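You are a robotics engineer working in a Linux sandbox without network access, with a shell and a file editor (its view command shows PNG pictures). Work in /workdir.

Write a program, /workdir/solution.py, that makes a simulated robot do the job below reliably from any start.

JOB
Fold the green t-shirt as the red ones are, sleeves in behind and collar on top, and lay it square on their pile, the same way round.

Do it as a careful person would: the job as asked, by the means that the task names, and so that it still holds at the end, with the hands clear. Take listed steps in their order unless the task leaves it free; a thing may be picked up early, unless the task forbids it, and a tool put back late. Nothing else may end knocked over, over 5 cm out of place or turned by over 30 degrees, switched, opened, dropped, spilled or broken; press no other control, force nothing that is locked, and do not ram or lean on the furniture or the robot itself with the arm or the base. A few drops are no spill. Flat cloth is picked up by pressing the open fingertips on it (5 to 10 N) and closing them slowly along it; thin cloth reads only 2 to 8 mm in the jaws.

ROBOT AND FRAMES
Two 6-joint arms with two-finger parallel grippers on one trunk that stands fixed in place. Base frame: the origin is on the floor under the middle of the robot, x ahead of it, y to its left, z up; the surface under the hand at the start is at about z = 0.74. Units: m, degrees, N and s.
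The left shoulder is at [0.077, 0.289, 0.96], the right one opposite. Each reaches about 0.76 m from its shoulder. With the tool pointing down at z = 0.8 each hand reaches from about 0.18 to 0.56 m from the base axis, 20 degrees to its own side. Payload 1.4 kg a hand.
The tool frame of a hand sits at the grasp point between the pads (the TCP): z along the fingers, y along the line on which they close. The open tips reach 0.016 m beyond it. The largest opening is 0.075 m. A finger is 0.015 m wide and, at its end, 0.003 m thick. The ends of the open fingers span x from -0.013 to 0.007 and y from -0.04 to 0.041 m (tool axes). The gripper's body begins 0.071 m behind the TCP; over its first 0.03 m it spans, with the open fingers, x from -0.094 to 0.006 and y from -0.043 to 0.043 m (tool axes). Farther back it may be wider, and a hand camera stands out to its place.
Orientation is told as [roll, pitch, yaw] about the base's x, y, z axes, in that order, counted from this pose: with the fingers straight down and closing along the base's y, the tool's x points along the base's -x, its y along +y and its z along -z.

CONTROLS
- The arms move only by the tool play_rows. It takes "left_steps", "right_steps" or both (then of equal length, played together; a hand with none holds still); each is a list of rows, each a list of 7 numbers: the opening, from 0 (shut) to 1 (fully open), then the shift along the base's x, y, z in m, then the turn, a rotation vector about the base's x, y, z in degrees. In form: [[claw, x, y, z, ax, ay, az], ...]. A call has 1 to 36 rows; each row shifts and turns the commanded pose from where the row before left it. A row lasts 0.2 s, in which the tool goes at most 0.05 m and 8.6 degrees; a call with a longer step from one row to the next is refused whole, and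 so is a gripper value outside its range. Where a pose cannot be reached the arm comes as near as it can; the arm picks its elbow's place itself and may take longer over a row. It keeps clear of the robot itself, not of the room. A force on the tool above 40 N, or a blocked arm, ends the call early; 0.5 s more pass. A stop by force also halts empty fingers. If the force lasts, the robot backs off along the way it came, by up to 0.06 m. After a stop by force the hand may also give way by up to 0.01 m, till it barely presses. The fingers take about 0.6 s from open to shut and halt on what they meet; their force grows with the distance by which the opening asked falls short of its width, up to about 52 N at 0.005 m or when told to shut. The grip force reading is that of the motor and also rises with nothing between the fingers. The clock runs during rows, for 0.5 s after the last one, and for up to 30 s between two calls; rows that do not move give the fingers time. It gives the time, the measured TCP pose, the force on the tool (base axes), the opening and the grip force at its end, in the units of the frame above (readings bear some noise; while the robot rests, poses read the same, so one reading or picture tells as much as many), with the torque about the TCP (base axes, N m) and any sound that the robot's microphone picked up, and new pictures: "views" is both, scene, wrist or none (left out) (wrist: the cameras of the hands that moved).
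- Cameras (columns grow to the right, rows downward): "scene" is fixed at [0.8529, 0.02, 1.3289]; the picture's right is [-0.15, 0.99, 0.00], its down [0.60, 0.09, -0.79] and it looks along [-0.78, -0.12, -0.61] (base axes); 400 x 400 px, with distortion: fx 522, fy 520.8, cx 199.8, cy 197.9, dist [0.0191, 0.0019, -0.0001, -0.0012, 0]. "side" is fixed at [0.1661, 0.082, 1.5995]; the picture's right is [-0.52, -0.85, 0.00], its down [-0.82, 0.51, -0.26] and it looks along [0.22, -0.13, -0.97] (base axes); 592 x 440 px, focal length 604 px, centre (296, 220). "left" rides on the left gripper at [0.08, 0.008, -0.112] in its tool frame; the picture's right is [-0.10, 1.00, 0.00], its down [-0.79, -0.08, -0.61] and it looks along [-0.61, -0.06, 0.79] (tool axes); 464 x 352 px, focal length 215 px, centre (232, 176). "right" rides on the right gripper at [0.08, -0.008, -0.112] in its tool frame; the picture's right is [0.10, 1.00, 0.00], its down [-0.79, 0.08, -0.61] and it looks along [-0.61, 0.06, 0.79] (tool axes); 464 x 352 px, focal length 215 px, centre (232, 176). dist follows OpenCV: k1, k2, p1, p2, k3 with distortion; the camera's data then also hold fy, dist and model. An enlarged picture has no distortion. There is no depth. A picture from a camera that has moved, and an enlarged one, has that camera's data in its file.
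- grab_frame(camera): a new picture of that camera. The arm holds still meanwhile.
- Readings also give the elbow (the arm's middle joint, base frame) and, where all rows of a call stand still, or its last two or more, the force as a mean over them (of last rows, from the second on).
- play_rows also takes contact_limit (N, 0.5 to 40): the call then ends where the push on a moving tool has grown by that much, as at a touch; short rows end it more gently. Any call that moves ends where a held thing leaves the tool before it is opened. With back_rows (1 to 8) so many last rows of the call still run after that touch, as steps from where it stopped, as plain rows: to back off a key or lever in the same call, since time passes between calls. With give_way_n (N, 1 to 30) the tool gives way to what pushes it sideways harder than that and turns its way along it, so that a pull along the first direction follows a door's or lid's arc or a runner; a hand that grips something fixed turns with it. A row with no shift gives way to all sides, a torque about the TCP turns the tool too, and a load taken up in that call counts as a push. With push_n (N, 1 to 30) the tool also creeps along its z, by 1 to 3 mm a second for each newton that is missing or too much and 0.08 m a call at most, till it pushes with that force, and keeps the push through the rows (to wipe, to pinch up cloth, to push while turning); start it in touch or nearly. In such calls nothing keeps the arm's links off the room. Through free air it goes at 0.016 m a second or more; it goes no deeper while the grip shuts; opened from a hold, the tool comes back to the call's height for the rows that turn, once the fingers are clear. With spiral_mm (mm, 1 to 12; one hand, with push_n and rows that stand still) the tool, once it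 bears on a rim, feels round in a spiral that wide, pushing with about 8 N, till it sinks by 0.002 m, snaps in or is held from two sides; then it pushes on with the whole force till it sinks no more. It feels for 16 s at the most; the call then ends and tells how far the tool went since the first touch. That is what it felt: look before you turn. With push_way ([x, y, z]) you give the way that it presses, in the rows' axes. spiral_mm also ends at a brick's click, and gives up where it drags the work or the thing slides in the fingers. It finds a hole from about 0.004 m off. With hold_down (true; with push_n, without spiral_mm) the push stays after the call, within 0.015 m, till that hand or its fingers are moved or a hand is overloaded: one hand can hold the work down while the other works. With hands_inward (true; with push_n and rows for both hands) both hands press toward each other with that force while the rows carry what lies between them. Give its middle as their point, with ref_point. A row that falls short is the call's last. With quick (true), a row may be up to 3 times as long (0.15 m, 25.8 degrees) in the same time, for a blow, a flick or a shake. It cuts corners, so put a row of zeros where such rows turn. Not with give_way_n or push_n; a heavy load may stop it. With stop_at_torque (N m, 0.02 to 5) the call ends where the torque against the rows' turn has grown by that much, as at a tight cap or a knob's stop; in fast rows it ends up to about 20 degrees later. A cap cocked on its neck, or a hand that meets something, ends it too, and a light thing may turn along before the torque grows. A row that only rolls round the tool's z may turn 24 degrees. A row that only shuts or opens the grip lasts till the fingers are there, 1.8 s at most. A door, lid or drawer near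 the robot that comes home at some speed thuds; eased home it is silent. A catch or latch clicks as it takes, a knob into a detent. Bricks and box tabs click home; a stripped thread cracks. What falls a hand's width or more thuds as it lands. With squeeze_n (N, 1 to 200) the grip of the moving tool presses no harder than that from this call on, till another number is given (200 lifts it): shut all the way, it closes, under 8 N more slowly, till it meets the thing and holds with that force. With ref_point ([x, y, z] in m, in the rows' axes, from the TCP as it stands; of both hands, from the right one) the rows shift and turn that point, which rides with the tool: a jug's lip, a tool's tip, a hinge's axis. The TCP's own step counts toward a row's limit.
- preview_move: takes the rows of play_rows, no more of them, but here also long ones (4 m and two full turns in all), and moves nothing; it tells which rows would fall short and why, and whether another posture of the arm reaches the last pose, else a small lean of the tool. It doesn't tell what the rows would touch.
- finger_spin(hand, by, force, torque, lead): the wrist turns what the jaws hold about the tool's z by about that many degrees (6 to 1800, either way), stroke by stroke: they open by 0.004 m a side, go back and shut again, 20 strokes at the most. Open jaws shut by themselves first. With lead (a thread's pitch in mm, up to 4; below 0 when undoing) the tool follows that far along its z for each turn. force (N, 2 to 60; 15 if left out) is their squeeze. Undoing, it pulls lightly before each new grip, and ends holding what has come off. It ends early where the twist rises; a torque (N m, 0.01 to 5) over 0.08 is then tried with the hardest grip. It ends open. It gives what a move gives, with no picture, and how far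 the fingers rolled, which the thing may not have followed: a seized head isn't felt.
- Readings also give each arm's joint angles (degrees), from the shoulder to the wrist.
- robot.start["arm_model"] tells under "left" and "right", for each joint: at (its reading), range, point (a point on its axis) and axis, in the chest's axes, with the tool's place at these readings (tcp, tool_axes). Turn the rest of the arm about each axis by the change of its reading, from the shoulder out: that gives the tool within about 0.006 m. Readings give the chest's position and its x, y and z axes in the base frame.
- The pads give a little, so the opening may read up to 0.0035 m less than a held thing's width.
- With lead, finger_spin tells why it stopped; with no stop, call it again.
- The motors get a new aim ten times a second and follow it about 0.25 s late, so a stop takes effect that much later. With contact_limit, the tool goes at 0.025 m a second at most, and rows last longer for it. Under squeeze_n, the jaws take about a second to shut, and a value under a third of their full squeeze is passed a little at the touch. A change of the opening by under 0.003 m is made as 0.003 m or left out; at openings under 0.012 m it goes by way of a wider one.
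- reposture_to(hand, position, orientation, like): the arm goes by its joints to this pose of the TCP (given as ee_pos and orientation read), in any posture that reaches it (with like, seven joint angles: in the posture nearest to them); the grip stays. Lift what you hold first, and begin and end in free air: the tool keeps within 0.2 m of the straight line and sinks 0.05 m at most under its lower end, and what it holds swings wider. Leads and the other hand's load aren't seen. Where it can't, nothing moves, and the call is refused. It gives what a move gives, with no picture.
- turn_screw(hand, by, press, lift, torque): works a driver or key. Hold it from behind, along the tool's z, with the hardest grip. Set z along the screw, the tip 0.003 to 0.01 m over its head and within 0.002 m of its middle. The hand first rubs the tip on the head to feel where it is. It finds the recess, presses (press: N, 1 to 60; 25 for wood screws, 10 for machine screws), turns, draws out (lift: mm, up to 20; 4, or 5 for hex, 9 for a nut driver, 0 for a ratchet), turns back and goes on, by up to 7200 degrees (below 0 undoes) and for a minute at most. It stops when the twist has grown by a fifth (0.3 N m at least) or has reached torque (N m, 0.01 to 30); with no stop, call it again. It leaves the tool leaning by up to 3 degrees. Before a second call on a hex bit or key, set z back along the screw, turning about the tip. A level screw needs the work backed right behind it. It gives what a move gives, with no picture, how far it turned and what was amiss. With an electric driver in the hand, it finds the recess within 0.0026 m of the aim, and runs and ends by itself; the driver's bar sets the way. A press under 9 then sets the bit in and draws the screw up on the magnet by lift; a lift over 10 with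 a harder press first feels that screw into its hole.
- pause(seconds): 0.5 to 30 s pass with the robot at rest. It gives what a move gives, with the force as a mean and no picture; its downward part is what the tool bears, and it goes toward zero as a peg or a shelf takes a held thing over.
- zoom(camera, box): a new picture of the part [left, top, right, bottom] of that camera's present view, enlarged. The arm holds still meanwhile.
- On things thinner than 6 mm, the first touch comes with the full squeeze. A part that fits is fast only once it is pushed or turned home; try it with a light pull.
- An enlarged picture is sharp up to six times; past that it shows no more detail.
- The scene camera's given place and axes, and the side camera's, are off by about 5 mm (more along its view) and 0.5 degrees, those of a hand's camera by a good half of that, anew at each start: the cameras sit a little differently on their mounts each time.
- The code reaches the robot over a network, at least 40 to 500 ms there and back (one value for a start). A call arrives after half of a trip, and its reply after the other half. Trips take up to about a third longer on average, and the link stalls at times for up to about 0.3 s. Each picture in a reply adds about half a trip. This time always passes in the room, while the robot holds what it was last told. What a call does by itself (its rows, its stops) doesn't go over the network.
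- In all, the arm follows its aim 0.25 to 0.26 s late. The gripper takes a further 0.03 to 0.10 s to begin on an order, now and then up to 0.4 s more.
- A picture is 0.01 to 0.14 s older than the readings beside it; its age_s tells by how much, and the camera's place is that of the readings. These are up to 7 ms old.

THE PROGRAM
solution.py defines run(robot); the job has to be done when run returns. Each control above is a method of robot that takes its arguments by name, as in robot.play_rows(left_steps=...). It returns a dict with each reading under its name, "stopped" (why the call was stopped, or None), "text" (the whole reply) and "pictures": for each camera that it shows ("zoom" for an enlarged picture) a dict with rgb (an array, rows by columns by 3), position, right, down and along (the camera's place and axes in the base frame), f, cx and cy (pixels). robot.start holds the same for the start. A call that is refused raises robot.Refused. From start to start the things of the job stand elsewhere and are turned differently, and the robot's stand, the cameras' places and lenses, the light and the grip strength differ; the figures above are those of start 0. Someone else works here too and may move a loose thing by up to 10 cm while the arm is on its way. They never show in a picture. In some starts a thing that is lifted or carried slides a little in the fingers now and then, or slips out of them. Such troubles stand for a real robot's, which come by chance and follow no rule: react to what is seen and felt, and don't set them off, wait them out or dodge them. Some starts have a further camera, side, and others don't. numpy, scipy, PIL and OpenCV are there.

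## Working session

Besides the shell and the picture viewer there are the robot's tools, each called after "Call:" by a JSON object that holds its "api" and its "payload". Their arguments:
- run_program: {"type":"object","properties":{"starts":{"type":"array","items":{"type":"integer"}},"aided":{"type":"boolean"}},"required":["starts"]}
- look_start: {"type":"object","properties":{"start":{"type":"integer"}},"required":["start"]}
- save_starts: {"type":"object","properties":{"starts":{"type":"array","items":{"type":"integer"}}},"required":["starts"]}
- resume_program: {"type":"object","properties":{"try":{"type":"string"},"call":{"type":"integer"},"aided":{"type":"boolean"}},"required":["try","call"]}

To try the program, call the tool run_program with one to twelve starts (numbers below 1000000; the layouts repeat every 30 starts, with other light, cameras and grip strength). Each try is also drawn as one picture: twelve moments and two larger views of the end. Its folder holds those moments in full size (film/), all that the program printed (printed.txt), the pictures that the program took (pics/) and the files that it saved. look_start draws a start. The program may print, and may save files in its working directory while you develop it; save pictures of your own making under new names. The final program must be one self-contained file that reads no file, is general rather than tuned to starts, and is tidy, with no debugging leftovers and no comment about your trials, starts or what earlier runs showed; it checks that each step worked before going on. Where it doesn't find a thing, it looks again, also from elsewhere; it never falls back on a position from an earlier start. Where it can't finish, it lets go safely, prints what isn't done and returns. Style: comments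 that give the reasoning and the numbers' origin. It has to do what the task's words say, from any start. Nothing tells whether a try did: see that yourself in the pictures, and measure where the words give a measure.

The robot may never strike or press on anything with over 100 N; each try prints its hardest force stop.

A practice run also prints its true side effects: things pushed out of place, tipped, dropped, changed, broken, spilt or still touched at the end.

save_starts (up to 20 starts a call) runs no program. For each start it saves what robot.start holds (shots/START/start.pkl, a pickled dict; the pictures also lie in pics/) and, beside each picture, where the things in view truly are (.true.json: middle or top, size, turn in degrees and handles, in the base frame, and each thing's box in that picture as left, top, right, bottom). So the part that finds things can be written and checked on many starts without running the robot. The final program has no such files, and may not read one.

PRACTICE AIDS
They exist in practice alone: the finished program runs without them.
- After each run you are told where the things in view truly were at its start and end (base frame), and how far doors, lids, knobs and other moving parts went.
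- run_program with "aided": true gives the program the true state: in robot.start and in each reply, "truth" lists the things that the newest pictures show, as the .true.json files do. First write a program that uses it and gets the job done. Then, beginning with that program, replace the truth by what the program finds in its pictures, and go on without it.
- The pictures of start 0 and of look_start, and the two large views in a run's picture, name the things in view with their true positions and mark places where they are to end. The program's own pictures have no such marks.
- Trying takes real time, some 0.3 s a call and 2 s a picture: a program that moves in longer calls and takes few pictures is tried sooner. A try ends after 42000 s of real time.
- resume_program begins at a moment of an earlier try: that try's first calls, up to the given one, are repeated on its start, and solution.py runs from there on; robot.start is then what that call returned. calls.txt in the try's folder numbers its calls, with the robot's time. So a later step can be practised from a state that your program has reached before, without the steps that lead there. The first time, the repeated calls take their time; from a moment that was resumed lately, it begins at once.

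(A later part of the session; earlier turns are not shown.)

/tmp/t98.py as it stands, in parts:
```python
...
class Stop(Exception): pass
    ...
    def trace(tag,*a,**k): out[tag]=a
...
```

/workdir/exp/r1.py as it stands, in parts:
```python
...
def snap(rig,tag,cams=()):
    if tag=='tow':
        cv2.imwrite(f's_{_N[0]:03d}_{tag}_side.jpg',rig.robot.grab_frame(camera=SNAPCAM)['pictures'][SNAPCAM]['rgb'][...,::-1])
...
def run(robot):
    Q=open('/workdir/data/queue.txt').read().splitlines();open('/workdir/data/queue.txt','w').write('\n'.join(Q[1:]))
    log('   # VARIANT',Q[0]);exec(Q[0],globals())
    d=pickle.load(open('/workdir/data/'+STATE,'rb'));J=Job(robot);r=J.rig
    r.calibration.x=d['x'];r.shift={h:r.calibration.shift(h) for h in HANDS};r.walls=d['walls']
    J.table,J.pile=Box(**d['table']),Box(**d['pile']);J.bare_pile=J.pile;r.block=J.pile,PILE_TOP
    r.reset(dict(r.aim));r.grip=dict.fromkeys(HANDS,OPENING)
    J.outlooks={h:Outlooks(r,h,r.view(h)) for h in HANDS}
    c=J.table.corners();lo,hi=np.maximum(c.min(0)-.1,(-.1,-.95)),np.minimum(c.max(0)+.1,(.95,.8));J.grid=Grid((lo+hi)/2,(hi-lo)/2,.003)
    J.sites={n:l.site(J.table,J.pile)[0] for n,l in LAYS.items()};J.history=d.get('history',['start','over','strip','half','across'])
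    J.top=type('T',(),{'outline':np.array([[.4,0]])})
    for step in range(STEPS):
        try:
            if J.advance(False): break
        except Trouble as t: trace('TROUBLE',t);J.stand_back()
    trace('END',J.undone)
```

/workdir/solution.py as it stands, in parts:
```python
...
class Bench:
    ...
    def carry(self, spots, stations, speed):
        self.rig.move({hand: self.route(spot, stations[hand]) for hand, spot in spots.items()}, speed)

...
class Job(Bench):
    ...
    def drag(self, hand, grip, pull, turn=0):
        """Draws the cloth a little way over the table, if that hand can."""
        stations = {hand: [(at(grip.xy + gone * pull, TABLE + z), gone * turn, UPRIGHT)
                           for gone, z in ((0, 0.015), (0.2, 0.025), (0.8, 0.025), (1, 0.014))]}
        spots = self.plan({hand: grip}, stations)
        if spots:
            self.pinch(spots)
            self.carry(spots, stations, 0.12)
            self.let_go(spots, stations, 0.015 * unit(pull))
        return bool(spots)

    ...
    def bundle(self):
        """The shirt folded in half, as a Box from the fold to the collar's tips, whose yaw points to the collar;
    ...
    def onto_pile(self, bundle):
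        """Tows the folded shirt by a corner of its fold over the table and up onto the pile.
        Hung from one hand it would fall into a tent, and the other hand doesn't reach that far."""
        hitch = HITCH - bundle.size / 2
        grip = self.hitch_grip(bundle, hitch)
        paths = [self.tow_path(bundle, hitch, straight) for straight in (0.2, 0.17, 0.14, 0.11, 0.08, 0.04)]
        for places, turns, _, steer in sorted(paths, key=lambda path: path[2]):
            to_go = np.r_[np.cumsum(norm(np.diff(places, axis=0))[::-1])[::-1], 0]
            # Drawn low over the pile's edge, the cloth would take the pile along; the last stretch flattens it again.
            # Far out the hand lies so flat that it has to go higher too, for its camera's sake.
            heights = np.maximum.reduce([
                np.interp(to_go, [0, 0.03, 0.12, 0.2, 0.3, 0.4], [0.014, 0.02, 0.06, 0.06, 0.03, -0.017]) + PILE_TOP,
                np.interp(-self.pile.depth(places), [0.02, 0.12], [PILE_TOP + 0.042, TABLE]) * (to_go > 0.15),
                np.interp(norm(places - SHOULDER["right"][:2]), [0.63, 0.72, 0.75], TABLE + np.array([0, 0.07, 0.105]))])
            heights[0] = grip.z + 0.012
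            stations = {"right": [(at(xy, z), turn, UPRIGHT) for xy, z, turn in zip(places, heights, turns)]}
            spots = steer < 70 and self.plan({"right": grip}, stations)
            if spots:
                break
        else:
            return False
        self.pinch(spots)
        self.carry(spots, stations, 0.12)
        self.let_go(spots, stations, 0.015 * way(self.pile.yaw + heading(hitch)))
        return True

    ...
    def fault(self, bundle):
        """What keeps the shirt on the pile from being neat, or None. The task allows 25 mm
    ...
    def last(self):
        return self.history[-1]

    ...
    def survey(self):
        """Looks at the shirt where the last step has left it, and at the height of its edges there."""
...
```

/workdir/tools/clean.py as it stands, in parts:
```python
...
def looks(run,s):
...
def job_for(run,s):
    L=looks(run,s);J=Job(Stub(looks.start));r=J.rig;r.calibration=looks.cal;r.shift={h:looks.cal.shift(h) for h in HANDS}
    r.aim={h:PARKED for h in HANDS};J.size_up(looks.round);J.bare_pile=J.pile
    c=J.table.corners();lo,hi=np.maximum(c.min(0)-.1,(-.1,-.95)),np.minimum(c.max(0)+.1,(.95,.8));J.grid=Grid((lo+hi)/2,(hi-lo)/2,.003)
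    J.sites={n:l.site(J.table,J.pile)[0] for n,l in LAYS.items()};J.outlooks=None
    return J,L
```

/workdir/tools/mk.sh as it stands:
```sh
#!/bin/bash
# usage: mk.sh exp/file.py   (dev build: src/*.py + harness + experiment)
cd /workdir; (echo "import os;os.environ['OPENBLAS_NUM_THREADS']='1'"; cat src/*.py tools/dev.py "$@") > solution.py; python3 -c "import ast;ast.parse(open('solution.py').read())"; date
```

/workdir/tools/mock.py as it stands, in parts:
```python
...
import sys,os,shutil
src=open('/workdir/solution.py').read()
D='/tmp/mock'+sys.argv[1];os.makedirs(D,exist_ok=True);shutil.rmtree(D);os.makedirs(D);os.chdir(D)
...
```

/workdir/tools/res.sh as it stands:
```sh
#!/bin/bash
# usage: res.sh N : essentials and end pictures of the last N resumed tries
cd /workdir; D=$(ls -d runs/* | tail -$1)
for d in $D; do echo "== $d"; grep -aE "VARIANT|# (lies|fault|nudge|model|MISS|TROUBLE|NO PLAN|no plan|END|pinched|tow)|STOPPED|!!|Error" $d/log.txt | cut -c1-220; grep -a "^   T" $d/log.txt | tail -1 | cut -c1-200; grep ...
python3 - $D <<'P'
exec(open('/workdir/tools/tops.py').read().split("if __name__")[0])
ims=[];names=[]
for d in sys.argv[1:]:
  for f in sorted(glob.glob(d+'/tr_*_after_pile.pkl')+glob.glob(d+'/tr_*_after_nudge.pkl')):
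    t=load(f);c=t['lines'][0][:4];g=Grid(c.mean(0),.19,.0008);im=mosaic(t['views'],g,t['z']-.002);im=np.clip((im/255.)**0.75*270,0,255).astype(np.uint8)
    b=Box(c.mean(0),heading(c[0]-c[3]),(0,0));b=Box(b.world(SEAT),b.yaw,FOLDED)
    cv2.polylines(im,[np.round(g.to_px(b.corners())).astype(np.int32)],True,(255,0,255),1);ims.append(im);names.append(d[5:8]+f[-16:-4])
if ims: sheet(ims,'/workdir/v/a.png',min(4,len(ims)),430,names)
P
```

```bash
cd /workdir; cat > /tmp/t201.py <<'E'
exec(open('/workdir/tools/clean.py').read())
for s in sys.argv[1:]:
    J,L=job_for('053',s)
    pickle.dump(dict(x=looks.cal.x,table=vars(J.table),pile=vars(J.pile),walls=J.rig.walls,history=['start','over','strip','half']),open(f'/workdir/data/s{s}.pkl','wb'));print(s,vars(J.pile),vars(J.table))
E
python3 /tmp/t201.py 338 339 342
cat > tools/mk4.sh <<'E'
#!/bin/bash
cd /workdir; tools/mk.sh exp/r1.py
python3 - <<'P'
s=open('/workdir/solution.py').read()
a="np.interp(to_go, [0, 0.03, 0.12, 0.2, 0.3, 0.4], [0.014, 0.02, 0.06, 0.06, 0.03, -0.017])";assert a in s
s=s.replace(a,"np.interp(to_go, TOWS, TOWH)")
a='        self.carry(spots, stations, 0.12)\n        snap(self.rig, "tow"';assert a in s
s=s.replace(a,'        self.carry(spots, stations, TOWV)\n        snap(self.rig, "tow"')
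s+="\nTOWS=[0, 0.03, 0.12, 0.2, 0.3, 0.4];TOWH=[0.014, 0.02, 0.06, 0.06, 0.03, -0.017];TOWV=0.12\n"
open('/workdir/solution.py','w').write(s)
P
E
chmod +x tools/mk4.sh; tools/mk4.sh
cat > data/queue.txt <<'E'
STATE='s338.pkl';STEPS=1;SNAPCAM='right'
E
python3 - <<'P'
s=open('/workdir/exp/r1.py').read()
if 'FINAL LOOK' not in s:
    s=s.replace("    trace('END',J.undone)","    if J.last()=='pile':  # FINAL LOOK\n        J.survey();b=J.bundle()\n        if b: trace('fault',J.fault(b))\n    trace('END',J.undone)")
    open('/workdir/exp/r1.py','w').write(s)
P
tools/mk4.sh
```

```text
338 {'centre': array([ 0.398, -0.674]), 'yaw': 0.0, 'size': array([0.208, 0.192])} {'centre': array([ 0.584, -0.328]), 'yaw': np.float64(0.0), 'size': array([0.792, 1.12 ])}
339 {'centre': array([ 0.357, -0.473]), 'yaw': 1.84761381149292, 'size': array([0.208, 0.183])} {'centre': array([ 0.54 , -0.124]), 'yaw': np.float64(0.0), 'size': array([0.8  , 1.112])}
342 {'centre': array([ 0.402, -0.418]), 'yaw': 0.0, 'size': array([0.208, 0.184])} {'centre': array([ 0.596, -0.072]), 'yaw': np.float64(0.0), 'size': array([0.8 , 1.12])}
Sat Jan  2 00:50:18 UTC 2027
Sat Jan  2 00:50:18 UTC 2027
```

Call:
{"api": "resume_program", "payload": {"try": "053_start338", "call": 182, "aided": true}}

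```text
start 338: the program ran to its end; ended at 214 s after 31 calls; force stops 0; side effects: none; picture: runs/055_start338/film.png
truly, at the start (base frame, m): green t-shirt middle [0.362, -0.208, 0.767], its own corners (two of the hem, then the upper outer ends) [[0.366, -0.121, 0.742], [0.36, -0.162, 0.742], [0.405, -0.265, 0.741], [0.322, -0.138, 0.751]], the middle of its top edge [0.371, -0.114, 0.743], 24% lying open
truly, at the end (base frame, m): green t-shirt middle [0.405, -0.683, 0.793], its own corners (two of the hem, then the upper outer ends) [[0.471, -0.655, 0.789], [0.466, -0.734, 0.791], [0.404, -0.656, 0.786], [0.446, -0.729, 0.798]], the middle of its top edge [0.533, -0.684, 0.772], 31% lying open; folded red t-shirt middle [0.409, -0.682, 0.771], turned -89.0 degrees
```

```bash
cd /workdir; tools/res.sh 1 | sed 's/tow \[[-0-9, ]*\]/tow/'; cp old/final_053.py solution.py
```

```text
== runs/055_start338
   # VARIANT STATE='s338.pkl';STEPS=1;SNAPCAM='right'
   # tow -5 21 0.62
   # pinched {'right': (array([0.427, 0.028, 0.746]), array([0.426, 0.027]), 0, 0.0, 0.007)}
   # lies [ 0.017 -0.004] 0.9 [0.23  0.189] askew 0.013 out 0.006 fill 0.97 chest [-0.024 -0.009] creases 0.1
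   # fault None
   # END isn't folded and on the pile
   T {'own_corners': [[0.471, -0.655, 0.789], [0.466, -0.734, 0.791], [0.404, -0.656, 0.786], [0.446, -0.729, 0.798]], 'neck': [0.533, -0.684, 0.772], 'top_z': 0.813}
   R top [0.41, -0.681] -89.0	   R low [0.42, -0.677] -91.0	   R top [0.409, -0.682] -89.0
```

```bash
cd /workdir
cp old/final_053.py solution.py; md5sum solution.py runs/053_start343/solution.py runs/053_start460/solution.py; python3 -c "import ast;ast.parse(open('solution.py').read());print('parses')"; grep -nE "open\(|trace|snap|pickle|DEV|truth|import os|np\.load|imwrite|print\(" solution.py; echo ---; grep -nEi "#.*(trial|tried|\btry\b|\bruns? [0-9]|start [0-9]|layout|earlier|seed|todo)" solution.py; echo ---; tail -32 solution.py; cat runs/053_start*/calls.txt | grep -ciE "stopped|lost|left the"; head -3 runs/053_start460/calls.txt
```

```text
29dfdcacf2403c14b0884a5a43fad243  solution.py
29dfdcacf2403c14b0884a5a43fad243  runs/053_start343/solution.py
29dfdcacf2403c14b0884a5a43fad243  runs/053_start460/solution.py
parses
2053:        print(f"Not done: the green shirt {job.undone}.", *(f"In the end, {trouble}." for trouble in troubles[-1:]))
---
---
        self.unplanned = []
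        if keen and lie.merit > 0.35 and top.area > 0.05:
            if any(self.attempt(name, step, lie) for name, step in steps):
                return False
            self.fetches += 1
            if self.fetches < 3 and any(map(self.fetch, self.unplanned)):
                return False
        self.attempt("spread", self.spread, self.tips(lie))
        return False


def run(robot):
    """Folding takes eight steps if all goes well. Up to the 30th a poor result is
    begun again, which leaves 15 to bring the last attempt onto the pile."""
    job, troubles = Job(robot), []
    for step in range(45):
        try:
            if job.advance(patient=step < 30):
                break
            troubles = []
        except Miss as miss:
            troubles = [miss]
            if job.misses == 9:
                break
        except (Trouble, robot.Refused, ValueError) as trouble:     # the last comes of fitting a shape to nothing
            troubles.append(trouble)
            job.stand_back()
            if len(troubles) == 4:
                break
    if job.undone:
        job.stand_back()
        print(f"Not done: the green shirt {job.undone}.", *(f"In the end, {trouble}." for trouble in troubles[-1:]))
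0
1 1.2 s reposture_to
2 2.7 s reposture_to
3 4.4 s play_rows
```

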